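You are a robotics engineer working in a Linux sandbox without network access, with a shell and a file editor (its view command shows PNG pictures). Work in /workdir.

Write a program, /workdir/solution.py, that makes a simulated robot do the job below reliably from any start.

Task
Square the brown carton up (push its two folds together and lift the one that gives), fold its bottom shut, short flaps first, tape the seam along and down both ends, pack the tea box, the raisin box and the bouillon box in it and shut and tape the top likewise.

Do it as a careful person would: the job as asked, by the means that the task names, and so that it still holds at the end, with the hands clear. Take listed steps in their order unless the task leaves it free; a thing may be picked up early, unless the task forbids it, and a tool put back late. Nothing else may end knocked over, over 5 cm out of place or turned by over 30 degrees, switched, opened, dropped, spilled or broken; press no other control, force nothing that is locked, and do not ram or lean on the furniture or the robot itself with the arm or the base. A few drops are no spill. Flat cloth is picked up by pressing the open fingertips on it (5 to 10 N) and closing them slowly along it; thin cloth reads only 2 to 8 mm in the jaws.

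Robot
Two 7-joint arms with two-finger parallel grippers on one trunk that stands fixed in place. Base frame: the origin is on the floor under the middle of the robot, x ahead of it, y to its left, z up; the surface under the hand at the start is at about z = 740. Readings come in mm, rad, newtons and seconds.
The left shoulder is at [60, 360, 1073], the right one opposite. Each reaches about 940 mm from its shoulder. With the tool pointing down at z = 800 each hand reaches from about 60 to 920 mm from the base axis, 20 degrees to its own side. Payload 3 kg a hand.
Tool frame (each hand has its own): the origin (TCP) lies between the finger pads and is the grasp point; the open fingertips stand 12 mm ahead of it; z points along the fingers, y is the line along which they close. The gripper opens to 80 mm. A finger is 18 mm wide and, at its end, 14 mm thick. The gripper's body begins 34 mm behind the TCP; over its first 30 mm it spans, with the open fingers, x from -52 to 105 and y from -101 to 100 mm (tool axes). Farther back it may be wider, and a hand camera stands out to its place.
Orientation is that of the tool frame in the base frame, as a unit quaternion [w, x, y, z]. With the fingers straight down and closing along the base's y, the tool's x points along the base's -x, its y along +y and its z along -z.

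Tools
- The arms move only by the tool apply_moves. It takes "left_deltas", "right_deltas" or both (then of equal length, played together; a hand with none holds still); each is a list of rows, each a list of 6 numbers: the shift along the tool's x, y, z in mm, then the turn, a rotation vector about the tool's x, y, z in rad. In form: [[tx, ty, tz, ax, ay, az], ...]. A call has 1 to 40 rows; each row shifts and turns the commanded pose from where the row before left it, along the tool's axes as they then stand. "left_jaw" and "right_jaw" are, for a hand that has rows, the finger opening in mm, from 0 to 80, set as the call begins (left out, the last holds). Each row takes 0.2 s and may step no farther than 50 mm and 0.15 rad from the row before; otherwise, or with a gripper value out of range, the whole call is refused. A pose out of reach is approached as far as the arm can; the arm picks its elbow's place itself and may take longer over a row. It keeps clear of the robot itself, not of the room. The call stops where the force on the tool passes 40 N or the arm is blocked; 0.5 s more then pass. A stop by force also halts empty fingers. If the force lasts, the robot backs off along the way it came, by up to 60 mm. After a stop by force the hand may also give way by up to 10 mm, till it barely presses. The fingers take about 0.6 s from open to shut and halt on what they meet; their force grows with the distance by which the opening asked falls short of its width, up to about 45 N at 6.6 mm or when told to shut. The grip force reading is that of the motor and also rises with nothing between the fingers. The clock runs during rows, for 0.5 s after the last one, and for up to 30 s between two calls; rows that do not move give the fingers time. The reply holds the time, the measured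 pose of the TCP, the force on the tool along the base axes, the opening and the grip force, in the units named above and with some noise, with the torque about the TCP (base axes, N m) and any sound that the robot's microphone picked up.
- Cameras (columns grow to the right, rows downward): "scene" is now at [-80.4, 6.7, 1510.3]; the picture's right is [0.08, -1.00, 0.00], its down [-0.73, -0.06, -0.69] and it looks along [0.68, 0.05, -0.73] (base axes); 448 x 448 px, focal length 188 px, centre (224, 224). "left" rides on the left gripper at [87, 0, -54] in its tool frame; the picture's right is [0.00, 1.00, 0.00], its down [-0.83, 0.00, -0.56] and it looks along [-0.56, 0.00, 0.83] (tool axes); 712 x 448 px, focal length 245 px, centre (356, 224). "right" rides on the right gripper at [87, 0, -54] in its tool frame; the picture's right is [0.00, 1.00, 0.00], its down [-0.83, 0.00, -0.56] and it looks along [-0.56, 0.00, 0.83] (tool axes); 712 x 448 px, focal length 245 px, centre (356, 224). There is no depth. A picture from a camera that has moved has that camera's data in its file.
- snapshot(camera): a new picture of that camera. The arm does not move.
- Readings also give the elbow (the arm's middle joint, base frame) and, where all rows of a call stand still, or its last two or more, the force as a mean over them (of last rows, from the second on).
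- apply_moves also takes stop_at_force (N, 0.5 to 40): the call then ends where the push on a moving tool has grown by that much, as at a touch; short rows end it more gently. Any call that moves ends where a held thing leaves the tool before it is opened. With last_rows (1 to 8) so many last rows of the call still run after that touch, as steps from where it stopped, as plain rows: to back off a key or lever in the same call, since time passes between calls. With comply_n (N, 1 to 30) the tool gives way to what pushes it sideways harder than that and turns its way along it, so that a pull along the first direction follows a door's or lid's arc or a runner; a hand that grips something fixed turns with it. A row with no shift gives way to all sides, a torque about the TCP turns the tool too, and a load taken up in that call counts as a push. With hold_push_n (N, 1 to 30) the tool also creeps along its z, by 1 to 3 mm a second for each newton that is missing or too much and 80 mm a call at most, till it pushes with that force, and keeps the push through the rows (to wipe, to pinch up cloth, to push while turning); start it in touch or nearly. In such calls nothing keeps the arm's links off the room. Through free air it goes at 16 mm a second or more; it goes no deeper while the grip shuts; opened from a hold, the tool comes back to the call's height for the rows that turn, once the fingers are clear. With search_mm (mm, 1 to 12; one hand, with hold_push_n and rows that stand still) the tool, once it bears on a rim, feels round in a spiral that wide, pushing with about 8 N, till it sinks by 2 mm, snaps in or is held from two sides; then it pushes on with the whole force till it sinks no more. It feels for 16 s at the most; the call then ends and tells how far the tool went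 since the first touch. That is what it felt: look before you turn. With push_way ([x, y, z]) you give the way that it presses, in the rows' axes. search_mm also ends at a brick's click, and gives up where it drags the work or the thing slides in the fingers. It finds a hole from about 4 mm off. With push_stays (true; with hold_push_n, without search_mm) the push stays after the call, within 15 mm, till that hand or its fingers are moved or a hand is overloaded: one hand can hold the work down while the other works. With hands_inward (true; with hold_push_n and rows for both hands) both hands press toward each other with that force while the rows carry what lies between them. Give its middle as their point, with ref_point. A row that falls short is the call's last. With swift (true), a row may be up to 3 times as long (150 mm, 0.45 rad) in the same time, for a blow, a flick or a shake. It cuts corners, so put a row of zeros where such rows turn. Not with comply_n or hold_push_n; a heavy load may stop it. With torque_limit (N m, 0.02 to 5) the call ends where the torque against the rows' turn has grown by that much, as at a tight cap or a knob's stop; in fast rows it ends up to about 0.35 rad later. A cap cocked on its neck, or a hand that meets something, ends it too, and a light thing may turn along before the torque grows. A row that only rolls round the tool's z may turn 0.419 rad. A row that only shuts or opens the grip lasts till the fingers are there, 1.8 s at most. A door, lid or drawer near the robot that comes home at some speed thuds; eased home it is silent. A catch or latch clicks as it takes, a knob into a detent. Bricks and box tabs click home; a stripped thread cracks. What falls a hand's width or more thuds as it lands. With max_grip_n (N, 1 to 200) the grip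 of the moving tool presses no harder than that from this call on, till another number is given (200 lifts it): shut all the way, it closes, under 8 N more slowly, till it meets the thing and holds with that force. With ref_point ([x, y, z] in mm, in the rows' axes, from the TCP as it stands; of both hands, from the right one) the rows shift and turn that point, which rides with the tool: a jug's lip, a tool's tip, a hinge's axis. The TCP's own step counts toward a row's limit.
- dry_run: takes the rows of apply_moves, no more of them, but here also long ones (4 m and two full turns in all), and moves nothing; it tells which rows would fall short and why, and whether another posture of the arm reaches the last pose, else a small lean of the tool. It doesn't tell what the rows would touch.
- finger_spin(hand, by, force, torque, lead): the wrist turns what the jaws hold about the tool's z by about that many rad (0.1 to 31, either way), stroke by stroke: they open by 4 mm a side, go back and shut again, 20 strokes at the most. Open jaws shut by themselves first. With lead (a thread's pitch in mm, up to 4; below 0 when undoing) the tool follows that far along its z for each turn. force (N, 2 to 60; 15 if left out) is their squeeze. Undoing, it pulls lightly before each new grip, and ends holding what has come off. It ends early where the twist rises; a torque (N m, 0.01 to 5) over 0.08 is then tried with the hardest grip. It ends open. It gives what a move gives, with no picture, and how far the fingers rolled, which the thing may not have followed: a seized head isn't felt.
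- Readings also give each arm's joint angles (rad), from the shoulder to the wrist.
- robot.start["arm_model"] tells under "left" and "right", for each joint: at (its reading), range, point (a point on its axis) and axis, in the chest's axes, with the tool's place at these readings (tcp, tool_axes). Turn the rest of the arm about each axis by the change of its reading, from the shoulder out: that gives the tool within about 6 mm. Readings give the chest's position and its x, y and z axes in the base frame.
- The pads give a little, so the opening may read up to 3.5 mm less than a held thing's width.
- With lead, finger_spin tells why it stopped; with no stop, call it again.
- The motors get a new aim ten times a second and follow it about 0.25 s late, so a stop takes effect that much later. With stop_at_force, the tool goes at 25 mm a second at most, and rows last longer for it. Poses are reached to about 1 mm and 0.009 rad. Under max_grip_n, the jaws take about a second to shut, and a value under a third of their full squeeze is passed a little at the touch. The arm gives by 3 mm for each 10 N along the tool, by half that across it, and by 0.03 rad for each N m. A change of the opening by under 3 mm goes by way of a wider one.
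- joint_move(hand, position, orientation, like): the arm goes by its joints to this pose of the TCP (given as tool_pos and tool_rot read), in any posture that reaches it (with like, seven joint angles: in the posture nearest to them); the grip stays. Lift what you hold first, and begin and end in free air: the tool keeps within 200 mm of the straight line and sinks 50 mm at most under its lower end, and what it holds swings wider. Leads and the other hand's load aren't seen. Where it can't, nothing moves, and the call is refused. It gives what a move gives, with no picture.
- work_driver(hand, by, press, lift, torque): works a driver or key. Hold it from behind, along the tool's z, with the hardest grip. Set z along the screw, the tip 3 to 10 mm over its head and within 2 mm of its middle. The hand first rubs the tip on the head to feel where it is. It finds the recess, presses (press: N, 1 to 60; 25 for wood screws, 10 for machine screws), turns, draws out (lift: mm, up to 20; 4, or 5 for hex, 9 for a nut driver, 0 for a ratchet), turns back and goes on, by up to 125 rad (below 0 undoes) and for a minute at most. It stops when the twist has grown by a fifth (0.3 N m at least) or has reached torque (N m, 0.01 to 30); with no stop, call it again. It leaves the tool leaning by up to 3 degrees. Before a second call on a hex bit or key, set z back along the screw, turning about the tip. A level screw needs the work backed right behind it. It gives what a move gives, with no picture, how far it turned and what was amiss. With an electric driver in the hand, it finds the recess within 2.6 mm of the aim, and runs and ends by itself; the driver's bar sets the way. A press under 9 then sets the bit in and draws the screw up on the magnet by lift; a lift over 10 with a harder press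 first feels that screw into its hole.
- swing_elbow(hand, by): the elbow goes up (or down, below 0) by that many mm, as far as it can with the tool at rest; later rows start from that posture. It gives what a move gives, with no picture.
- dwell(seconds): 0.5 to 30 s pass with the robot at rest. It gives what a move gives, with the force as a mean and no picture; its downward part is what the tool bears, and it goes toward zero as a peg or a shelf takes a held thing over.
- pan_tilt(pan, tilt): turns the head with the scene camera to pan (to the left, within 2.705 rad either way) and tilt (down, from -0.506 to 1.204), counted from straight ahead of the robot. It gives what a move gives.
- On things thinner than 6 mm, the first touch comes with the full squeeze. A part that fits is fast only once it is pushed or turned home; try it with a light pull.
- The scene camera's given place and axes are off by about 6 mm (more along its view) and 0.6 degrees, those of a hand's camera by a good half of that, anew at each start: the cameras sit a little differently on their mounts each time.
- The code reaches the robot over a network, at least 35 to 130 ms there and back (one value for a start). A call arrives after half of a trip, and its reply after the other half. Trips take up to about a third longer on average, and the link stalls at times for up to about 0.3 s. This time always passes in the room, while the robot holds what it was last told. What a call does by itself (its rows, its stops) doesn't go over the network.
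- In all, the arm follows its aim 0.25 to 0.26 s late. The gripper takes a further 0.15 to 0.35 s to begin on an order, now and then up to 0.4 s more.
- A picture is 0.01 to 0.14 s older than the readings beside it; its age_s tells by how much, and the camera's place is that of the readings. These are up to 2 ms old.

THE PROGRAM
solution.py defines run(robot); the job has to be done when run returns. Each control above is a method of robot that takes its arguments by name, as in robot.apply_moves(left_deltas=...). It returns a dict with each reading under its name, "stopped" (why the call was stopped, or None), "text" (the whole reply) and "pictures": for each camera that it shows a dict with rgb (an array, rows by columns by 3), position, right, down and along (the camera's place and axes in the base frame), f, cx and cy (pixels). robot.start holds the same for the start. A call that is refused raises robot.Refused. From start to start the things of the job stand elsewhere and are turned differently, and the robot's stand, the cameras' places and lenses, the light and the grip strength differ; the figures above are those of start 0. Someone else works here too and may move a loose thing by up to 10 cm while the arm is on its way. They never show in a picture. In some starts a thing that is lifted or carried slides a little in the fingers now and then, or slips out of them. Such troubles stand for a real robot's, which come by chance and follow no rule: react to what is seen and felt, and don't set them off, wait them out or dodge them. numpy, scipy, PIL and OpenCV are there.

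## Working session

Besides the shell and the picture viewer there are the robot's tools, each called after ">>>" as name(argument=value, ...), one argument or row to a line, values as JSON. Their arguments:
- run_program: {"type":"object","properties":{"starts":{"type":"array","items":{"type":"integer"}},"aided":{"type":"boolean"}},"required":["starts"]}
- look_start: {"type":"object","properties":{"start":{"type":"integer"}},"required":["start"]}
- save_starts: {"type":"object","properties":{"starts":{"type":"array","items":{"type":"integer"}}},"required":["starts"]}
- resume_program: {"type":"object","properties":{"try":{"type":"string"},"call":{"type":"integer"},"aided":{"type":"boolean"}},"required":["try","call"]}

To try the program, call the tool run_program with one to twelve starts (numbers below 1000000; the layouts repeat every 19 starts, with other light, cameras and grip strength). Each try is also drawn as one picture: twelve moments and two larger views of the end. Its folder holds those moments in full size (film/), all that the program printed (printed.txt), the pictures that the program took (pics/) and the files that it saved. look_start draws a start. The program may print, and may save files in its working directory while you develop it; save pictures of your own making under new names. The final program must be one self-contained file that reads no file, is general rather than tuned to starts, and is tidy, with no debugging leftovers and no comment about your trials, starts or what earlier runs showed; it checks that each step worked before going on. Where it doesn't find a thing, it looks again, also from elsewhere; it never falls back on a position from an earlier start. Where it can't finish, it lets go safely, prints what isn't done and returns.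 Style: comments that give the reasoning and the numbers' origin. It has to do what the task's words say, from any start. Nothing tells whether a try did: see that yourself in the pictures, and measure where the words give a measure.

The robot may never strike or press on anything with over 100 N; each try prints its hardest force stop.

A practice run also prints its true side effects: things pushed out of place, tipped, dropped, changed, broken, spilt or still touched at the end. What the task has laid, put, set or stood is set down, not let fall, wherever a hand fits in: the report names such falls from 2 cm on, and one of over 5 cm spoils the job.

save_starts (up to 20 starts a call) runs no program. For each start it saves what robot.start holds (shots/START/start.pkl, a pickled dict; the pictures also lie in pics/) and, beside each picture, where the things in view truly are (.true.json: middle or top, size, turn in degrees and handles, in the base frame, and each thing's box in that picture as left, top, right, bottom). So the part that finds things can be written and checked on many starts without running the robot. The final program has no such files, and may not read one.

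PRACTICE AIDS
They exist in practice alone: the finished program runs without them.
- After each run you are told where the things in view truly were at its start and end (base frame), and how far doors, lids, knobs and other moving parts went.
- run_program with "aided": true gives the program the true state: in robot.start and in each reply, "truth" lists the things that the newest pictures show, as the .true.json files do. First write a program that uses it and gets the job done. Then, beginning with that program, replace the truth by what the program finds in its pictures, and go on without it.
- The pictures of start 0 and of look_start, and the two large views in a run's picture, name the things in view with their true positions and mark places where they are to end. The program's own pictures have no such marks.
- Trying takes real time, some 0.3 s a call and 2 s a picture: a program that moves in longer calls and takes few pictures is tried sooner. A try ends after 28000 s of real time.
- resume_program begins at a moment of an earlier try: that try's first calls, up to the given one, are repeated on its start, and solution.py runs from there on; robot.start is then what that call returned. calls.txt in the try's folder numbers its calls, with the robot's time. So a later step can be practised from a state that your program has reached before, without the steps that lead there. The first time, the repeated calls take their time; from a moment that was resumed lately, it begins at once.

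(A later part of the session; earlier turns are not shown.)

View /workdir/pics/v1.png

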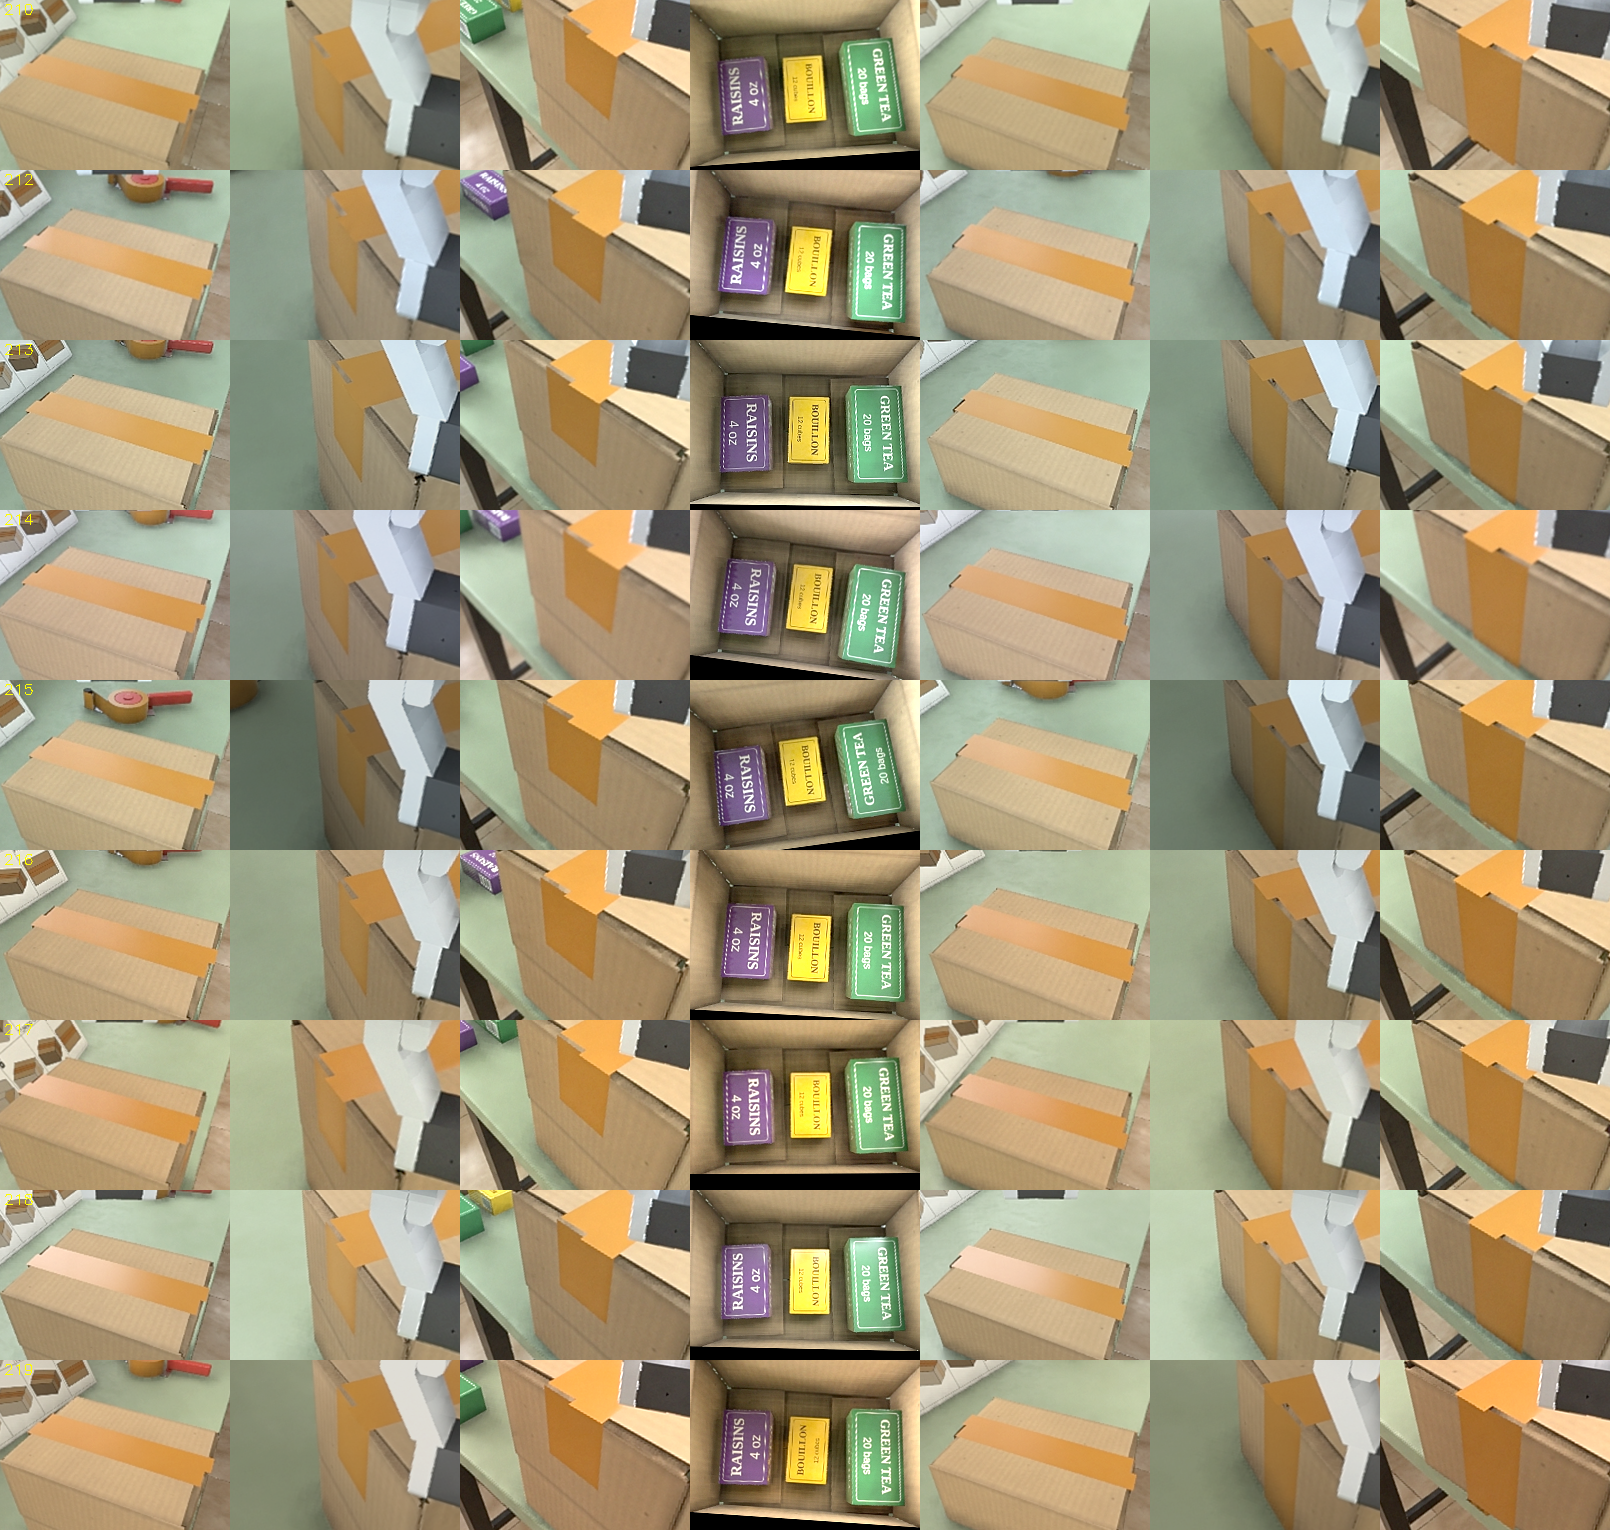

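>>> run_program(
  starts=[300,301,302,303,304,305,306,307,308,309,310,311],
  aided=true,
)

```text
start 300: the program ran to its end; ended at 672 s after 318 calls; force stops 0; side effects: none; picture: runs/102_start300/film.png
truly, at the start (base frame, mm): brown carton middle [740.0, -164.0, 742.0], turned -76.0 degrees; tea box middle [621.0, 28.0, 760.0], turned -44.0 degrees; brown carton inside top [696.0, -175.0, 818.0], turned -76.0 degrees; raisin box middle [782.0, 38.0, 755.0], turned 29.0 degrees; bouillon box middle [678.0, 182.0, 756.0], turned 159.0 degrees; brown carton back bottom flap middle [690.0, -331.0, 751.0], turned to 0.0 degrees (shut 90.0, open 0.0); brown carton right bottom flap middle [701.0, -359.0, 744.0], turned to -0.0 degrees (shut 90.0, open 0.0); brown carton front bottom flap middle [653.0, -185.0, 742.0], turned to 0.0 degrees (shut 90.0, open 0.0); brown carton left bottom flap middle [650.0, -155.0, 748.0], turned to 0.0 degrees (shut 90.0, open 0.0); brown carton back wall middle [776.0, -309.0, 751.0], turned to 178.0 degrees (shut 90.0, open 0.0); brown carton left wall middle [732.0, -135.0, 748.0], turned to 2.0 degrees (shut 90.0, open 0.0); red tape gun middle [768.0, -506.0, 769.0], turned 24.0 degrees; brown carton left top flap middle [815.0, -114.0, 748.0], turned to 0.0 degrees (shut 90.0, open 0.0); brown carton front top flap middle [826.0, -142.0, 742.0], turned to 0.0 degrees (shut 90.0, open 0.0)
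truly, at the end (base frame, mm): brown carton middle [640.0, 50.0, 792.0], turned 0.0 degrees; brown carton front top flap middle [640.0, 11.0, 843.0], turned to 90.3 degrees (shut 90.0, open 0.0); brown carton back top flap middle [647.0, -66.0, 843.0], turned to 90.1 degrees (shut 90.0, open 0.0); brown carton left top flap middle [575.0, -26.0, 839.0], turned to 90.0 degrees (shut 90.0, open 0.0); brown carton back wall middle [647.0, -104.0, 792.0], turned to 92.5 degrees (shut 90.0, open 0.0); brown carton right top flap middle [712.0, -28.0, 839.0], turned to 90.0 degrees (shut 90.0, open 0.0); brown carton left wall middle [537.0, -28.0, 792.0], turned to 87.5 degrees (shut 90.0, open 0.0); brown carton right wall middle [751.0, -27.0, 792.0], turned to 87.5 degrees (shut 90.0, open 0.0)
truly, parts that move: brown carton back bottom flap turns from 90 (shut) to 0 (open) degrees: 0 at the start, -0.6 to 90.3 on the way, 90 at the end; brown carton right bottom flap turns from 90 (shut) to 0 (open) degrees: -0 at the start, -0 to 114.7 on the way, 89.7 at the end; brown carton front bottom flap turns from 90 (shut) to 0 (open) degrees: 0 at the start, -0.8 to 90.3 on the way, 90 at the end; brown carton left bottom flap turns from 90 (shut) to 0 (open) degrees: 0 at the start, 0 to 114.4 on the way, 89.7 at the end; brown carton back wall turns from 90 (shut) to 0 (open) degrees: 178 at the start, 47.7 to 178 on the way, 92.5 at the end; brown carton left wall turns from 90 (shut) to 0 (open) degrees: 2 at the start, 2 to 132.3 on the way, 87.5 at the end; brown carton left top flap turns from 90 (shut) to 0 (open) degrees: 0 at the start, -116.8 to 114.1 on the way, 90 at the end; brown carton front top flap turns from 90 (shut) to 0 (open) degrees: 0 at the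 start, -127 to 90.3 on the way, 90.3 at the end
ok

start 301: the program ran to its end; ended at 894 s after 397 calls; force stops 0; side effects: none; picture: runs/102_start301/film.png
truly, at the start (base frame, mm): tea box middle [664.0, 101.0, 760.0], turned 87.0 degrees; brown carton inside top [704.0, -119.0, 818.0], turned -129.0 degrees; raisin box middle [790.0, 109.0, 755.0], turned 85.0 degrees; bouillon box middle [839.0, 234.0, 756.0], turned -127.0 degrees; brown carton back bottom flap middle [576.0, -209.0, 751.0], turned to 0.0 degrees (shut 90.0, open 0.0); brown carton back wall middle [646.0, -264.0, 751.0], turned to 178.0 degrees (shut 90.0, open 0.0); brown carton back top flap middle [715.0, -320.0, 751.0], turned to 0.0 degrees (shut 90.0, open 0.0); brown carton front bottom flap middle [670.0, -92.0, 742.0], turned to 0.0 degrees (shut 90.0, open 0.0); brown carton left bottom flap middle [691.0, -71.0, 748.0], turned to 0.0 degrees (shut 90.0, open 0.0); brown carton left wall middle [758.0, -124.0, 748.0], turned to 2.0 degrees (shut 90.0, open 0.0); brown carton front top flap middle [809.0, -203.0, 742.0], turned to 0.0 degrees (shut 90.0, open 0.0)
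truly, at the end (base frame, mm): brown carton middle [640.0, 51.0, 792.0], turned 1.0 degrees; brown carton front top flap middle [640.0, 12.0, 843.0], turned to 90.3 degrees (shut 90.0, open 0.0); brown carton back top flap middle [648.0, -65.0, 843.0], turned to 90.1 degrees (shut 90.0, open 0.0); brown carton left top flap middle [575.0, -25.0, 839.0], turned to 90.0 degrees (shut 90.0, open 0.0); brown carton back wall middle [648.0, -103.0, 792.0], turned to 92.6 degrees (shut 90.0, open 0.0); brown carton right top flap middle [713.0, -27.0, 839.0], turned to 90.0 degrees (shut 90.0, open 0.0); brown carton left wall middle [537.0, -27.0, 792.0], turned to 87.4 degrees (shut 90.0, open 0.0); brown carton right wall middle [751.0, -25.0, 792.0], turned to 87.4 degrees (shut 90.0, open 0.0)
truly, parts that move: brown carton back bottom flap turns from 90 (shut) to 0 (open) degrees: 0 at the start, -0.6 to 90.3 on the way, 90 at the end; brown carton back wall turns from 90 (shut) to 0 (open) degrees: 178 at the start, 45.9 to 178 on the way, 92.6 at the end; brown carton back top flap turns from 90 (shut) to 0 (open) degrees: 0 at the start, -0.9 to 90.3 on the way, 90.1 at the end; brown carton front bottom flap turns from 90 (shut) to 0 (open) degrees: 0 at the start, -0.8 to 90.3 on the way, 90 at the end; brown carton left bottom flap turns from 90 (shut) to 0 (open) degrees: 0 at the start, 0 to 114.8 on the way, 89.7 at the end; brown carton left wall turns from 90 (shut) to 0 (open) degrees: 2 at the start, 2 to 134.1 on the way, 87.4 at the end; brown carton front top flap turns from 90 (shut) to 0 (open) degrees: 0 at the start, -127.7 to 90.3 on the way, 90.3 at the end; brown carton left top flap turns from 90 (shut) to 0 (open) degrees: 0 at the start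, -117.3 to 114.2 on the way, 90 at the end
ok

start 302: the program ran to its end; ended at 798 s after 382 calls; force stops 0; side effects: none; picture: runs/102_start302/film.png
truly, at the start (base frame, mm): brown carton middle [668.0, -263.0, 742.0], turned -97.0 degrees; tea box middle [613.0, 157.0, 760.0], turned -96.0 degrees; brown carton inside top [623.0, -257.0, 818.0], turned -97.0 degrees; raisin box middle [728.0, 136.0, 755.0], turned 50.0 degrees; bouillon box middle [596.0, -52.0, 756.0], turned 36.0 degrees; brown carton back bottom flap middle [560.0, -400.0, 751.0], turned to 0.0 degrees (shut 90.0, open 0.0); brown carton front bottom flap middle [579.0, -252.0, 742.0], turned to 0.0 degrees (shut 90.0, open 0.0); brown carton back wall middle [648.0, -412.0, 751.0], turned to 178.0 degrees (shut 90.0, open 0.0); brown carton left bottom flap middle [587.0, -222.0, 748.0], turned to 0.0 degrees (shut 90.0, open 0.0); brown carton left wall middle [671.0, -233.0, 748.0], turned to 2.0 degrees (shut 90.0, open 0.0); brown carton back top flap middle [736.0, -423.0, 751.0], turned to 0.0 degrees (shut 90.0, open 0.0); brown carton front top flap middle [756.0, -274.0, 742.0], turned to 0.0 degrees (shut 90.0, open 0.0); brown carton left top flap middle [756.0, -244.0, 748.0], turned to 0.0 degrees (shut 90.0, open 0.0)
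truly, at the end (base frame, mm): brown carton middle [643.0, 57.0, 792.0], turned 0.0 degrees; brown carton front top flap middle [642.0, 18.0, 843.0], turned to 90.3 degrees (shut 90.0, open 0.0); brown carton back top flap middle [648.0, -59.0, 843.0], turned to 90.1 degrees (shut 90.0, open 0.0); brown carton left top flap middle [577.0, -18.0, 839.0], turned to 90.0 degrees (shut 90.0, open 0.0); brown carton back wall middle [648.0, -97.0, 792.0], turned to 92.6 degrees (shut 90.0, open 0.0); brown carton right top flap middle [714.0, -22.0, 839.0], turned to 90.0 degrees (shut 90.0, open 0.0); brown carton left wall middle [539.0, -20.0, 792.0], turned to 87.4 degrees (shut 90.0, open 0.0); brown carton right wall middle [752.0, -21.0, 792.0], turned to 87.4 degrees (shut 90.0, open 0.0)
truly, parts that move: brown carton back bottom flap turns from 90 (shut) to 0 (open) degrees: 0 at the start, -1 to 90.3 on the way, 90 at the end; brown carton front bottom flap turns from 90 (shut) to 0 (open) degrees: 0 at the start, -1.3 to 90.3 on the way, 90 at the end; brown carton back wall turns from 90 (shut) to 0 (open) degrees: 178 at the start, 46.5 to 178 on the way, 92.6 at the end; brown carton left bottom flap turns from 90 (shut) to 0 (open) degrees: 0 at the start, 0 to 111.8 on the way, 89.7 at the end; brown carton left wall turns from 90 (shut) to 0 (open) degrees: 2 at the start, 2 to 133.5 on the way, 87.4 at the end; brown carton back top flap turns from 90 (shut) to 0 (open) degrees: 0 at the start, -0.8 to 90.3 on the way, 90.1 at the end; brown carton front top flap turns from 90 (shut) to 0 (open) degrees: 0 at the start, -126 to 90.3 on the way, 90.3 at the end; brown carton left top flap turns from 90 (shut) to 0 (open) degrees: 0 at the start, -117.5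 to 116.5 on the way, 90 at the end
ok

start 303: the program ran to its end; ended at 761 s after 354 calls; force stops 0; side effects: none; picture: runs/102_start303/film.png
truly, at the start (base frame, mm): brown carton middle [727.0, -218.0, 742.0], turned -88.0 degrees; tea box middle [663.0, 27.0, 760.0], turned 178.0 degrees; brown carton inside top [682.0, -220.0, 818.0], turned -88.0 degrees; raisin box middle [834.0, 49.0, 755.0], turned -6.0 degrees; bouillon box middle [707.0, 115.0, 756.0], turned 171.0 degrees; brown carton back bottom flap middle [644.0, -372.0, 751.0], turned to 0.0 degrees (shut 90.0, open 0.0); brown carton back wall middle [733.0, -368.0, 751.0], turned to 178.0 degrees (shut 90.0, open 0.0); brown carton front bottom flap middle [638.0, -222.0, 742.0], turned to 0.0 degrees (shut 90.0, open 0.0); brown carton left bottom flap middle [641.0, -191.0, 748.0], turned to 0.0 degrees (shut 90.0, open 0.0); brown carton back top flap middle [822.0, -364.0, 751.0], turned to 0.0 degrees (shut 90.0, open 0.0); brown carton left wall middle [726.0, -188.0, 748.0], turned to 2.0 degrees (shut 90.0, open 0.0)
truly, at the end (base frame, mm): brown carton middle [672.0, 51.0, 792.0], turned 0.0 degrees; brown carton front top flap middle [672.0, 12.0, 843.0], turned to 90.3 degrees (shut 90.0, open 0.0); brown carton back top flap middle [679.0, -65.0, 843.0], turned to 90.1 degrees (shut 90.0, open 0.0); brown carton left top flap middle [607.0, -25.0, 839.0], turned to 90.0 degrees (shut 90.0, open 0.0); brown carton back wall middle [679.0, -103.0, 792.0], turned to 92.5 degrees (shut 90.0, open 0.0); brown carton right top flap middle [744.0, -27.0, 839.0], turned to 90.0 degrees (shut 90.0, open 0.0); brown carton left wall middle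 [569.0, -27.0, 792.0], turned to 87.5 degrees (shut 90.0, open 0.0); brown carton right wall middle [782.0, -26.0, 792.0], turned to 87.5 degrees (shut 90.0, open 0.0)
truly, parts that move: brown carton back bottom flap turns from 90 (shut) to 0 (open) degrees: 0 at the start, -0.3 to 90.3 on the way, 90 at the end; brown carton back wall turns from 90 (shut) to 0 (open) degrees: 178 at the start, 46.6 to 178 on the way, 92.5 at the end; brown carton front bottom flap turns from 90 (shut) to 0 (open) degrees: 0 at the start, -0.6 to 90.3 on the way, 90 at the end; brown carton left bottom flap turns from 90 (shut) to 0 (open) degrees: 0 at the start, 0 to 110.5 on the way, 89.7 at the end; brown carton back top flap turns from 90 (shut) to 0 (open) degrees: 0 at the start, -1.2 to 90.3 on the way, 90.1 at the end; brown carton left wall turns from 90 (shut) to 0 (open) degrees: 2 at the start, 2 to 133.4 on the way, 87.5 at the end; brown carton front top flap turns from 90 (shut) to 0 (open) degrees: 0 at the start, -126.4 to 90.3 on the way, 90.3 at the end; brown carton left top flap turns from 90 (shut) to 0 (open) degrees: 0 at the start, -116.3 to 114.7 on the way, 90 at the end
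ok

start 304: the program ran to its end; ended at 676 s after 314 calls; force stops 0; side effects: none; picture: runs/102_start304/film.png
truly, at the start (base frame, mm): brown carton middle [747.0, -211.0, 742.0], turned -86.0 degrees; tea box middle [683.0, 53.0, 760.0], turned -179.0 degrees; brown carton inside top [703.0, -215.0, 818.0], turned -86.0 degrees; raisin box middle [811.0, -19.0, 755.0], turned 80.0 degrees; bouillon box middle [698.0, 194.0, 756.0], turned -52.0 degrees; brown carton front bottom flap middle [658.0, -218.0, 742.0], turned to 0.0 degrees (shut 90.0, open 0.0); brown carton left bottom flap middle [660.0, -188.0, 748.0], turned to 0.0 degrees (shut 90.0, open 0.0); brown carton back bottom flap middle [670.0, -368.0, 751.0], turned to 0.0 degrees (shut 90.0, open 0.0); brown carton left wall middle [745.0, -181.0, 748.0], turned to 2.0 degrees (shut 90.0, open 0.0); brown carton back wall middle [759.0, -361.0, 751.0], turned to 178.0 degrees (shut 90.0, open 0.0)
truly, at the end (base frame, mm): brown carton middle [639.0, 52.0, 792.0], turned 0.0 degrees; brown carton front top flap middle [639.0, 14.0, 843.0], turned to 90.3 degrees (shut 90.0, open 0.0); brown carton back top flap middle [646.0, -63.0, 843.0], turned to 90.1 degrees (shut 90.0, open 0.0); brown carton left top flap middle [573.0, -23.0, 839.0], turned to 90.0 degrees (shut 90.0, open 0.0); brown carton back wall middle [646.0, -101.0, 792.0], turned to 92.5 degrees (shut 90.0, open 0.0); brown carton right top flap middle [711.0, -26.0, 839.0], turned to 90.0 degrees (shut 90.0, open 0.0); brown carton left wall middle [535.0, -25.0, 792.0], turned to 87.5 degrees (shut 90.0, open 0.0); brown carton right wall middle [749.0, -24.0, 792.0], turned to 87.5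 degrees (shut 90.0, open 0.0)
truly, parts that move: brown carton front bottom flap turns from 90 (shut) to 0 (open) degrees: 0 at the start, -0.6 to 90.3 on the way, 90 at the end; brown carton left bottom flap turns from 90 (shut) to 0 (open) degrees: 0 at the start, 0 to 114.1 on the way, 89.7 at the end; brown carton back bottom flap turns from 90 (shut) to 0 (open) degrees: 0 at the start, -0.5 to 90.3 on the way, 90 at the end; brown carton left wall turns from 90 (shut) to 0 (open) degrees: 2 at the start, 2 to 134.2 on the way, 87.5 at the end; brown carton back wall turns from 90 (shut) to 0 (open) degrees: 178 at the start, 45.8 to 178 on the way, 92.5 at the end; brown carton back top flap turns from 90 (shut) to 0 (open) degrees: 0 at the start, -1.1 to 90.3 on the way, 90.1 at the end; brown carton front top flap turns from 90 (shut) to 0 (open) degrees: 0 at the start, -123.5 to 90.3 on the way, 90.3 at the end; brown carton left top flap turns from 90 (shut) to 0 (open) degrees: 0 at the start, -118.1 to 113.5 on the way, 90 at the end
ok

start 305: the program ran to its end; ended at 1168 s after 581 calls; force stops 0; side effects: none; picture: runs/102_start305/film.png
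truly, at the start (base frame, mm): brown carton middle [773.0, -269.0, 742.0], turned -111.0 degrees; tea box middle [723.0, 14.0, 760.0], turned 32.0 degrees; brown carton inside top [732.0, -252.0, 818.0], turned -111.0 degrees; raisin box middle [832.0, -16.0, 755.0], turned -99.0 degrees; bouillon box middle [746.0, 189.0, 756.0], turned 85.0 degrees; brown carton back bottom flap middle [636.0, -376.0, 751.0], turned to 0.0 degrees (shut 90.0, open 0.0); brown carton right bottom flap middle [628.0, -405.0, 744.0], turned to -0.0 degrees (shut 90.0, open 0.0); brown carton front bottom flap middle [690.0, -236.0, 742.0], turned to 0.0 degrees (shut 90.0, open 0.0); brown carton back wall middle [718.0, -408.0, 751.0], turned to 178.0 degrees (shut 90.0, open 0.0); brown carton left bottom flap middle [705.0, -210.0, 748.0], turned to 0.0 degrees (shut 90.0, open 0.0); brown carton left wall middle [784.0, -241.0, 748.0], turned to 2.0 degrees (shut 90.0, open 0.0)
truly, at the end (base frame, mm): brown carton middle [670.0, 51.0, 792.0], turned 0.0 degrees; brown carton front top flap middle [670.0, 12.0, 843.0], turned to 90.3 degrees (shut 90.0, open 0.0); brown carton back top flap middle [675.0, -65.0, 843.0], turned to 90.1 degrees (shut 90.0, open 0.0); brown carton left top flap middle [604.0, -25.0, 839.0], turned to 90.0 degrees (shut 90.0, open 0.0); brown carton back wall middle [675.0, -103.0, 792.0], turned to 92.0 degrees (shut 90.0, open 0.0); brown carton right top flap middle [741.0, -27.0, 839.0], turned to 90.0 degrees (shut 90.0, open 0.0); brown carton left wall middle [566.0, -27.0, 792.0], turned to 88.0 degrees (shut 90.0, open 0.0); brown carton back bottom flap middle [675.0, -65.0, 742.0], turned to 90.0 degrees (shut 90.0, open 0.0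); brown carton right wall middle [779.0, -26.0, 792.0], turned to 88.0 degrees (shut 90.0, open 0.0)
truly, parts that move: brown carton back bottom flap turns from 90 (shut) to 0 (open) degrees: 0 at the start, -0.6 to 90.3 on the way, 90 at the end; brown carton right bottom flap turns from 90 (shut) to 0 (open) degrees: -0 at the start, -0 to 114.1 on the way, 89.7 at the end; brown carton front bottom flap turns from 90 (shut) to 0 (open) degrees: 0 at the start, -1 to 90.3 on the way, 90 at the end; brown carton back wall turns from 90 (shut) to 0 (open) degrees: 178 at the start, 47.2 to 178 on the way, 92 at the end; brown carton left bottom flap turns from 90 (shut) to 0 (open) degrees: 0 at the start, 0 to 114.1 on the way, 89.7 at the end; brown carton left wall turns from 90 (shut) to 0 (open) degrees: 2 at the start, 2 to 132.8 on the way, 88 at the end; brown carton back top flap turns from 90 (shut) to 0 (open) degrees: 0 at the start, -0.6 to 90.3 on the way, 90.1 at the end; brown carton front top flap turns from 90 (shut) to 0 (open) degrees: 0 at the start, -124.7 to 90.3 on the way, 90.3 at the end
ok

start 306: the program ran to its end; ended at 638 s after 303 calls; force stops 0; side effects: none; picture: runs/102_start306/film.png
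truly, at the start (base frame, mm): brown carton middle [651.0, -151.0, 742.0], turned -89.0 degrees; tea box middle [619.0, 147.0, 760.0], turned -176.0 degrees; brown carton inside top [606.0, -152.0, 818.0], turned -89.0 degrees; raisin box middle [745.0, 49.0, 755.0], turned 168.0 degrees; bouillon box middle [765.0, 165.0, 756.0], turned -156.0 degrees; brown carton back wall middle [655.0, -301.0, 751.0], turned to 178.0 degrees (shut 90.0, open 0.0); brown carton back bottom flap middle [566.0, -303.0, 751.0], turned to 0.0 degrees (shut 90.0, open 0.0); brown carton back top flap middle [744.0, -298.0, 751.0], turned to 0.0 degrees (shut 90.0, open 0.0); brown carton left wall middle [650.0, -121.0, 748.0], turned to 2.0 degrees (shut 90.0, open 0.0); brown carton front bottom flap middle [562.0, -153.0, 742.0], turned to 0.0 degrees (shut 90.0, open 0.0); brown carton front top flap middle [740.0, -149.0, 742.0], turned to 0.0 degrees (shut 90.0, open 0.0); brown carton left bottom flap middle [565.0, -123.0, 748.0], turned to 0.0 degrees (shut 90.0, open 0.0); brown carton left top flap middle [735.0, -119.0, 748.0], turned to 0.0 degrees (shut 90.0, open 0.0); red tape gun middle [768.0, -516.0, 769.0], turned 24.0 degrees
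truly, at the end (base frame, mm): brown carton middle [636.0, 48.0, 792.0], turned 1.0 degrees; brown carton front top flap middle [636.0, 10.0, 843.0], turned to 90.3 degrees (shut 90.0, open 0.0); brown carton back top flap middle [643.0, -67.0, 843.0], turned to 90.1 degrees (shut 90.0, open 0.0); brown carton left top flap middle [571.0, -28.0, 839.0], turned to 90.0 degrees (shut 90.0, open 0.0); brown carton back wall middle [644.0, -105.0, 792.0], turned to 92.6 degrees (shut 90.0, open 0.0); brown carton right top flap middle [708.0, -29.0, 839.0], turned to 90.0 degrees (shut 90.0, open 0.0); brown carton left wall middle [533.0, -30.0, 792.0], turned to 87.4 degrees (shut 90.0, open 0.0); brown carton right wall middle [746.0, -28.0, 792.0], turned to 87.4 degrees (shut 90.0, open 0.0)
truly, parts that move: brown carton back wall turns from 90 (shut) to 0 (open) degrees: 178 at the start, 46.4 to 178 on the way, 92.6 at the end; brown carton back bottom flap turns from 90 (shut) to 0 (open) degrees: 0 at the start, -0.9 to 90.3 on the way, 90 at the end; brown carton back top flap turns from 90 (shut) to 0 (open) degrees: 0 at the start, -0.7 to 90.3 on the way, 90.1 at the end; brown carton left wall turns from 90 (shut) to 0 (open) degrees: 2 at the start, 2 to 133.6 on the way, 87.4 at the end; brown carton front bottom flap turns from 90 (shut) to 0 (open) degrees: 0 at the start, -0.8 to 90.3 on the way, 90 at the end; brown carton front top flap turns from 90 (shut) to 0 (open) degrees: 0 at the start, -125.1 to 90.3 on the way, 90.3 at the end; brown carton left bottom flap turns from 90 (shut) to 0 (open) degrees: 0 at the start, 0 to 115.2 on the way, 89.7 at the end; brown carton left top flap turns from 90 (shut) to 0 (open) degrees: 0 at the start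, -117.6 to 114 on the way, 90 at the end
ok

start 307: the program ran to its end; ended at 682 s after 321 calls; force stops 0; side effects: none; picture: runs/102_start307/film.png
truly, at the start (base frame, mm): brown carton middle [690.0, -118.0, 742.0], turned -78.0 degrees; tea box middle [629.0, 177.0, 760.0], turned 78.0 degrees; brown carton inside top [646.0, -127.0, 818.0], turned -78.0 degrees; raisin box middle [734.0, 77.0, 755.0], turned 23.0 degrees; bouillon box middle [729.0, 185.0, 756.0], turned -151.0 degrees; brown carton back bottom flap middle [634.0, -283.0, 751.0], turned to 0.0 degrees (shut 90.0, open 0.0); brown carton front bottom flap middle [603.0, -136.0, 742.0], turned to 0.0 degrees (shut 90.0, open 0.0); brown carton left bottom flap middle [601.0, -106.0, 748.0], turned to 0.0 degrees (shut 90.0, open 0.0); brown carton right bottom flap middle [644.0, -311.0, 744.0], turned to -0.0 degrees (shut 90.0, open 0.0); brown carton back wall middle [721.0, -264.0, 751.0], turned to 178.0 degrees (shut 90.0, open 0.0); brown carton left wall middle [684.0, -88.0, 748.0], turned to 2.0 degrees (shut 90.0, open 0.0); brown carton back top flap middle [808.0, -246.0, 751.0], turned to 0.0 degrees (shut 90.0, open 0.0); brown carton front top flap middle [777.0, -99.0, 742.0], turned to 0.0 degrees (shut 90.0, open 0.0); brown carton left top flap middle [767.0, -71.0, 748.0], turned to 0.0 degrees (shut 90.0, open 0.0); red tape gun middle [736.0, -501.0, 769.0], turned 15.0 degrees
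truly, at the end (base frame, mm): brown carton middle [639.0, 49.0, 792.0], turned 1.0 degrees; brown carton front top flap middle [639.0, 11.0, 843.0], turned to 90.3 degrees (shut 90.0, open 0.0); brown carton back top flap middle [646.0, -66.0, 843.0], turned to 90.1 degrees (shut 90.0, open 0.0); brown carton left top flap middle [574.0, -27.0, 839.0], turned to 90.0 degrees (shut 90.0, open 0.0); brown carton back wall middle [647.0, -104.0, 792.0], turned to 92.4 degrees (shut 90.0, open 0.0); brown carton right top flap middle [711.0, -28.0, 839.0], turned to 90.0 degrees (shut 90.0, open 0.0); brown carton left wall middle [536.0, -29.0, 792.0], turned to 87.6 degrees (shut 90.0, open 0.0); brown carton right wall middle [750.0, -26.0, 792.0], turned to 87.6 degrees (shut 90.0, open 0.0)
truly, parts that move: brown carton back bottom flap turns from 90 (shut) to 0 (open) degrees: 0 at the start, -0.7 to 90.3 on the way, 90 at the end; brown carton front bottom flap turns from 90 (shut) to 0 (open) degrees: 0 at the start, -0.7 to 90.3 on the way, 90 at the end; brown carton left bottom flap turns from 90 (shut) to 0 (open) degrees: 0 at the start, 0 to 114.2 on the way, 89.7 at the end; brown carton right bottom flap turns from 90 (shut) to 0 (open) degrees: -0 at the start, -0 to 115.6 on the way, 89.7 at the end; brown carton back wall turns from 90 (shut) to 0 (open) degrees: 178 at the start, 46.9 to 178 on the way, 92.4 at the end; brown carton left wall turns from 90 (shut) to 0 (open) degrees: 2 at the start, 2 to 133.1 on the way, 87.6 at the end; brown carton back top flap turns from 90 (shut) to 0 (open) degrees: 0 at the start, -0.7 to 90.3 on the way, 90.1 at the end; brown carton front top flap turns from 90 (shut) to 0 (open) degrees: 0 at the start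, -125.6 to 90.3 on the way, 90.3 at the end
ok

start 308: the program ran to its end; ended at 674 s after 313 calls; force stops 0; side effects: none; picture: runs/102_start308/film.png
truly, at the start (base frame, mm): brown carton middle [748.0, -197.0, 742.0], turned -114.0 degrees; tea box middle [828.0, 200.0, 760.0], turned 73.0 degrees; brown carton inside top [707.0, -179.0, 818.0], turned -114.0 degrees; raisin box middle [820.0, 20.0, 755.0], turned 123.0 degrees; bouillon box middle [609.0, 25.0, 756.0], turned 47.0 degrees; brown carton back bottom flap middle [607.0, -299.0, 751.0], turned to 0.0 degrees (shut 90.0, open 0.0); brown carton right bottom flap middle [599.0, -328.0, 744.0], turned to -0.0 degrees (shut 90.0, open 0.0); brown carton back wall middle [688.0, -334.0, 751.0], turned to 178.0 degrees (shut 90.0, open 0.0); brown carton back top flap middle [770.0, -369.0, 751.0], turned to 0.0 degrees (shut 90.0, open 0.0); brown carton front bottom flap middle [667.0, -161.0, 742.0], turned to 0.0 degrees (shut 90.0, open 0.0); brown carton left bottom flap middle [682.0, -135.0, 748.0], turned to 0.0 degrees (shut 90.0, open 0.0); brown carton left wall middle [760.0, -169.0, 748.0], turned to 2.0 degrees (shut 90.0, open 0.0); brown carton front top flap middle [830.0, -232.0, 742.0], turned to 0.0 degrees (shut 90.0, open 0.0); brown carton left top flap middle [838.0, -203.0, 748.0], turned to 0.0 degrees (shut 90.0, open 0.0); red tape gun middle [754.0, -566.0, 769.0], turned 10.0 degrees
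truly, at the end (base frame, mm): brown carton middle [641.0, 49.0, 792.0], turned 0.0 degrees; brown carton front top flap middle [641.0, 11.0, 843.0], turned to 90.3 degrees (shut 90.0, open 0.0); brown carton back top flap middle [648.0, -66.0, 843.0], turned to 90.1 degrees (shut 90.0, open 0.0); brown carton left top flap middle [576.0, -26.0, 839.0], turned to 90.0 degrees (shut 90.0, open 0.0); brown carton back wall middle [648.0, -104.0, 792.0], turned to 92.6 degrees (shut 90.0, open 0.0); brown carton right top flap middle [713.0, -29.0, 839.0], turned to 90.0 degrees (shut 90.0, open 0.0); brown carton left wall middle [538.0, -28.0, 792.0], turned to 87.4 degrees (shut 90.0, open 0.0); brown carton right wall middle [752.0, -27.0, 792.0], turned to 87.4 degrees (shut 90.0, open 0.0)
truly, parts that move: brown carton back bottom flap turns from 90 (shut) to 0 (open) degrees: 0 at the start, -0.7 to 90.3 on the way, 90 at the end; brown carton right bottom flap turns from 90 (shut) to 0 (open) degrees: -0 at the start, -0 to 114 on the way, 89.7 at the end; brown carton back wall turns from 90 (shut) to 0 (open) degrees: 178 at the start, 48.6 to 178 on the way, 92.6 at the end; brown carton back top flap turns from 90 (shut) to 0 (open) degrees: 0 at the start, -0.9 to 90.3 on the way, 90.1 at the end; brown carton front bottom flap turns from 90 (shut) to 0 (open) degrees: 0 at the start, -0.9 to 90.3 on the way, 90 at the end; brown carton left bottom flap turns from 90 (shut) to 0 (open) degrees: 0 at the start, 0 to 115.2 on the way, 89.7 at the end; brown carton left wall turns from 90 (shut) to 0 (open) degrees: 2 at the start, 2 to 131.4 on the way, 87.4 at the end; brown carton front top flap turns from 90 (shut) to 0 (open) degrees: 0 at the start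, -126 to 90.3 on the way, 90.3 at the end
ok

start 309: the program ran to its end; ended at 737 s after 345 calls; force stops 0; side effects: none; picture: runs/102_start309/film.png
truly, at the start (base frame, mm): brown carton middle [720.0, -195.0, 742.0], turned -90.0 degrees; tea box middle [591.0, 68.0, 760.0], turned 70.0 degrees; brown carton inside top [675.0, -195.0, 818.0], turned -90.0 degrees; raisin box middle [767.0, 200.0, 755.0], turned 56.0 degrees; bouillon box middle [791.0, 104.0, 756.0], turned 174.0 degrees; brown carton back bottom flap middle [631.0, -345.0, 751.0], turned to 0.0 degrees (shut 90.0, open 0.0); brown carton front bottom flap middle [631.0, -195.0, 742.0], turned to 0.0 degrees (shut 90.0, open 0.0); brown carton left bottom flap middle [635.0, -165.0, 748.0], turned to 0.0 degrees (shut 90.0, open 0.0); brown carton back wall middle [720.0, -345.0, 751.0], turned to 178.0 degrees (shut 90.0, open 0.0); brown carton left wall middle [720.0, -165.0, 748.0], turned to 2.0 degrees (shut 90.0, open 0.0); brown carton back top flap middle [809.0, -345.0, 751.0], turned to 0.0 degrees (shut 90.0, open 0.0); brown carton front top flap middle [809.0, -195.0, 742.0], turned to 0.0 degrees (shut 90.0, open 0.0); brown carton left top flap middle [805.0, -165.0, 748.0], turned to 0.0 degrees (shut 90.0, open 0.0)
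truly, at the end (base frame, mm): brown carton middle [644.0, 50.0, 792.0], turned 0.0 degrees; brown carton front top flap middle [644.0, 12.0, 843.0], turned to 90.3 degrees (shut 90.0, open 0.0); brown carton back top flap middle [651.0, -65.0, 843.0], turned to 90.1 degrees (shut 90.0, open 0.0); brown carton left top flap middle [579.0, -25.0, 839.0], turned to 90.0 degrees (shut 90.0, open 0.0); brown carton back wall middle [651.0, -103.0, 792.0], turned to 92.6 degrees (shut 90.0, open 0.0); brown carton right top flap middle [716.0, -28.0, 839.0], turned to 90.0 degrees (shut 90.0, open 0.0); brown carton left wall middle [541.0, -27.0, 792.0], turned to 87.4 degrees (shut 90.0, open 0.0); brown carton right wall middle [755.0, -26.0, 792.0], turned to 87.4 degrees (shut 90.0, open 0.0)
truly, parts that move: brown carton back bottom flap turns from 90 (shut) to 0 (open) degrees: 0 at the start, -0.8 to 90.3 on the way, 90 at the end; brown carton front bottom flap turns from 90 (shut) to 0 (open) degrees: 0 at the start, -1 to 90.3 on the way, 90 at the end; brown carton left bottom flap turns from 90 (shut) to 0 (open) degrees: 0 at the start, 0 to 112.9 on the way, 89.7 at the end; brown carton back wall turns from 90 (shut) to 0 (open) degrees: 178 at the start, 48.1 to 178 on the way, 92.6 at the end; brown carton left wall turns from 90 (shut) to 0 (open) degrees: 2 at the start, 2 to 131.9 on the way, 87.4 at the end; brown carton back top flap turns from 90 (shut) to 0 (open) degrees: 0 at the start, -1 to 90.3 on the way, 90.1 at the end; brown carton front top flap turns from 90 (shut) to 0 (open) degrees: 0 at the start, -126.2 to 90.3 on the way, 90.3 at the end; brown carton left top flap turns from 90 (shut) to 0 (open) degrees: 0 at the start,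 -116.8 to 114.6 on the way, 90 at the end
ok

start 310: the program ran to its end; ended at 696 s after 333 calls; force stops 0; side effects: none; picture: runs/102_start310/film.png
truly, at the start (base frame, mm): brown carton middle [665.0, -10.0, 742.0], turned -94.0 degrees; tea box middle [907.0, 113.0, 760.0], turned -10.0 degrees; brown carton inside top [620.0, -7.0, 818.0], turned -94.0 degrees; raisin box middle [873.0, 258.0, 755.0], turned 142.0 degrees; bouillon box middle [665.0, 230.0, 756.0], turned 61.0 degrees; brown carton back bottom flap middle [565.0, -153.0, 751.0], turned to 0.0 degrees (shut 90.0, open 0.0); brown carton back wall middle [653.0, -160.0, 751.0], turned to 178.0 degrees (shut 90.0, open 0.0); brown carton back top flap middle [742.0, -166.0, 751.0], turned to 0.0 degrees (shut 90.0, open 0.0); brown carton front bottom flap middle [576.0, -3.0, 742.0], turned to 0.0 degrees (shut 90.0, open 0.0); brown carton left bottom flap middle [582.0, 26.0, 748.0], turned to 0.0 degrees (shut 90.0, open 0.0); brown carton left wall middle [667.0, 20.0, 748.0], turned to 2.0 degrees (shut 90.0, open 0.0); brown carton front top flap middle [753.0, -17.0, 742.0], turned to 0.0 degrees (shut 90.0, open 0.0); brown carton left top flap middle [752.0, 14.0, 748.0], turned to 0.0 degrees (shut 90.0, open 0.0); red tape gun middle [774.0, -449.0, 769.0], turned 34.0 degrees
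truly, at the end (base frame, mm): brown carton middle [643.0, 50.0, 792.0], turned 0.0 degrees; brown carton front top flap middle [643.0, 12.0, 843.0], turned to 90.3 degrees (shut 90.0, open 0.0); brown carton back top flap middle [649.0, -65.0, 843.0], turned to 90.2 degrees (shut 90.0, open 0.0); brown carton left top flap middle [577.0, -25.0, 839.0], turned to 90.0 degrees (shut 90.0, open 0.0); brown carton back wall middle [649.0, -104.0, 792.0], turned to 92.6 degrees (shut 90.0, open 0.0); brown carton right top flap middle [715.0, -28.0, 839.0], turned to 90.0 degrees (shut 90.0, open 0.0); brown carton left wall middle [539.0, -27.0, 792.0], turned to 87.4 degrees (shut 90.0, open 0.0); brown carton right wall middle [753.0, -27.0, 792.0], turned to 87.4 degrees (shut 90.0, open 0.0); red tape gun middle [785.0, -452.0, 769.0], turned 34.0 degrees
truly, parts that move: brown carton back bottom flap turns from 90 (shut) to 0 (open) degrees: 0 at the start, -0.6 to 90.3 on the way, 90 at the end; brown carton back wall turns from 90 (shut) to 0 (open) degrees: 178 at the start, 47.6 to 178 on the way, 92.6 at the end; brown carton back top flap turns from 90 (shut) to 0 (open) degrees: 0 at the start, -0.8 to 90.3 on the way, 90.2 at the end; brown carton front bottom flap turns from 90 (shut) to 0 (open) degrees: 0 at the start, -0.7 to 90.3 on the way, 90 at the end; brown carton left bottom flap turns from 90 (shut) to 0 (open) degrees: 0 at the start, 0 to 114.8 on the way, 89.7 at the end; brown carton left wall turns from 90 (shut) to 0 (open) degrees: 2 at the start, 2 to 132.4 on the way, 87.4 at the end; brown carton front top flap turns from 90 (shut) to 0 (open) degrees: 0 at the start, -126.5 to 90.3 on the way, 90.3 at the end; brown carton left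 top flap turns from 90 (shut) to 0 (open) degrees: 0 at the start, -115.2 to 114 on the way, 90 at the end
ok

start 311: the program ran to its end; ended at 683 s after 320 calls; force stops 0; side effects: none; picture: runs/102_start311/film.png
truly, at the start (base frame, mm): tea box middle [632.0, 131.0, 760.0], turned 120.0 degrees; brown carton inside top [794.0, -224.0, 818.0], turned -159.0 degrees; raisin box middle [727.0, -18.0, 755.0], turned 151.0 degrees; bouillon box middle [773.0, 171.0, 756.0], turned 154.0 degrees; brown carton right wall middle [642.0, -331.0, 744.0], turned to 2.0 degrees (shut 90.0, open 0.0); brown carton right bottom flap middle [612.0, -252.0, 744.0], turned to -0.0 degrees (shut 90.0, open 0.0); brown carton back wall middle [670.0, -320.0, 751.0], turned to 178.0 degrees (shut 90.0, open 0.0); brown carton back bottom flap middle [638.0, -237.0, 751.0], turned to 0.0 degrees (shut 90.0, open 0.0); brown carton right top flap middle [673.0, -410.0, 744.0], turned to -0.0 degrees (shut 90.0, open 0.0); brown carton back top flap middle [703.0, -403.0, 751.0], turned to 0.0 degrees (shut 90.0, open 0.0); brown carton front bottom flap middle [778.0, -183.0, 742.0], turned to 0.0 degrees (shut 90.0, open 0.0); brown carton front top flap middle [842.0, -348.0, 742.0], turned to 0.0 degrees (shut 90.0, open 0.0); brown carton left wall middle [838.0, -254.0, 748.0], turned to 2.0 degrees (shut 90.0, open 0.0); brown carton left bottom flap middle [807.0, -175.0, 748.0], turned to 0.0 degrees (shut 90.0, open 0.0); brown carton left top flap middle [869.0, -334.0, 748.0], turned to 0.0 degrees (shut 90.0, open 0.0); red tape gun middle [790.0, -616.0, 769.0], turned 29.0 degrees
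truly, at the end (base frame, mm): brown carton middle [642.0, 47.0, 792.0], turned 1.0 degrees; brown carton front top flap middle [643.0, 9.0, 843.0], turned to 90.3 degrees (shut 90.0, open 0.0); brown carton back top flap middle [650.0, -68.0, 843.0], turned to 90.0 degrees (shut 90.0, open 0.0); brown carton left top flap middle [578.0, -29.0, 839.0], turned to 90.0 degrees (shut 90.0, open 0.0); brown carton back wall middle [650.0, -106.0, 792.0], turned to 92.6 degrees (shut 90.0, open 0.0); brown carton right top flap middle [715.0, -30.0, 839.0], turned to 90.0 degrees (shut 90.0, open 0.0); brown carton left wall middle [539.0, -31.0, 792.0], turned to 87.4 degrees (shut 90.0, open 0.0); brown carton right wall middle [753.0, -28.0, 792.0], turned to 87.4 degrees (shut 90.0, open 0.0)
truly, parts that move: brown carton right wall turns from 90 (shut) to 0 (open) degrees: 2 at the start, 2 to 130.3 on the way, 87.4 at the end; brown carton right bottom flap turns from 90 (shut) to 0 (open) degrees: -0 at the start, -0 to 115.8 on the way, 89.7 at the end; brown carton back wall turns from 90 (shut) to 0 (open) degrees: 178 at the start, 49.7 to 178 on the way, 92.6 at the end; brown carton back bottom flap turns from 90 (shut) to 0 (open) degrees: 0 at the start, -0.7 to 90.3 on the way, 90 at the end; brown carton right top flap turns from 90 (shut) to 0 (open) degrees: -0 at the start, -116 to 113.7 on the way, 90 at the end; brown carton back top flap turns from 90 (shut) to 0 (open) degrees: 0 at the start, -1.2 to 90.3 on the way, 90 at the end; brown carton front bottom flap turns from 90 (shut) to 0 (open) degrees: 0 at the start, -0.8 to 90.3 on the way, 90 at the end; brown carton front top flap turns from 90 (shut) to 0 (open) degrees: 0 at the start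, -126.5 to 90.3 on the way, 90.3 at the end
ok
```

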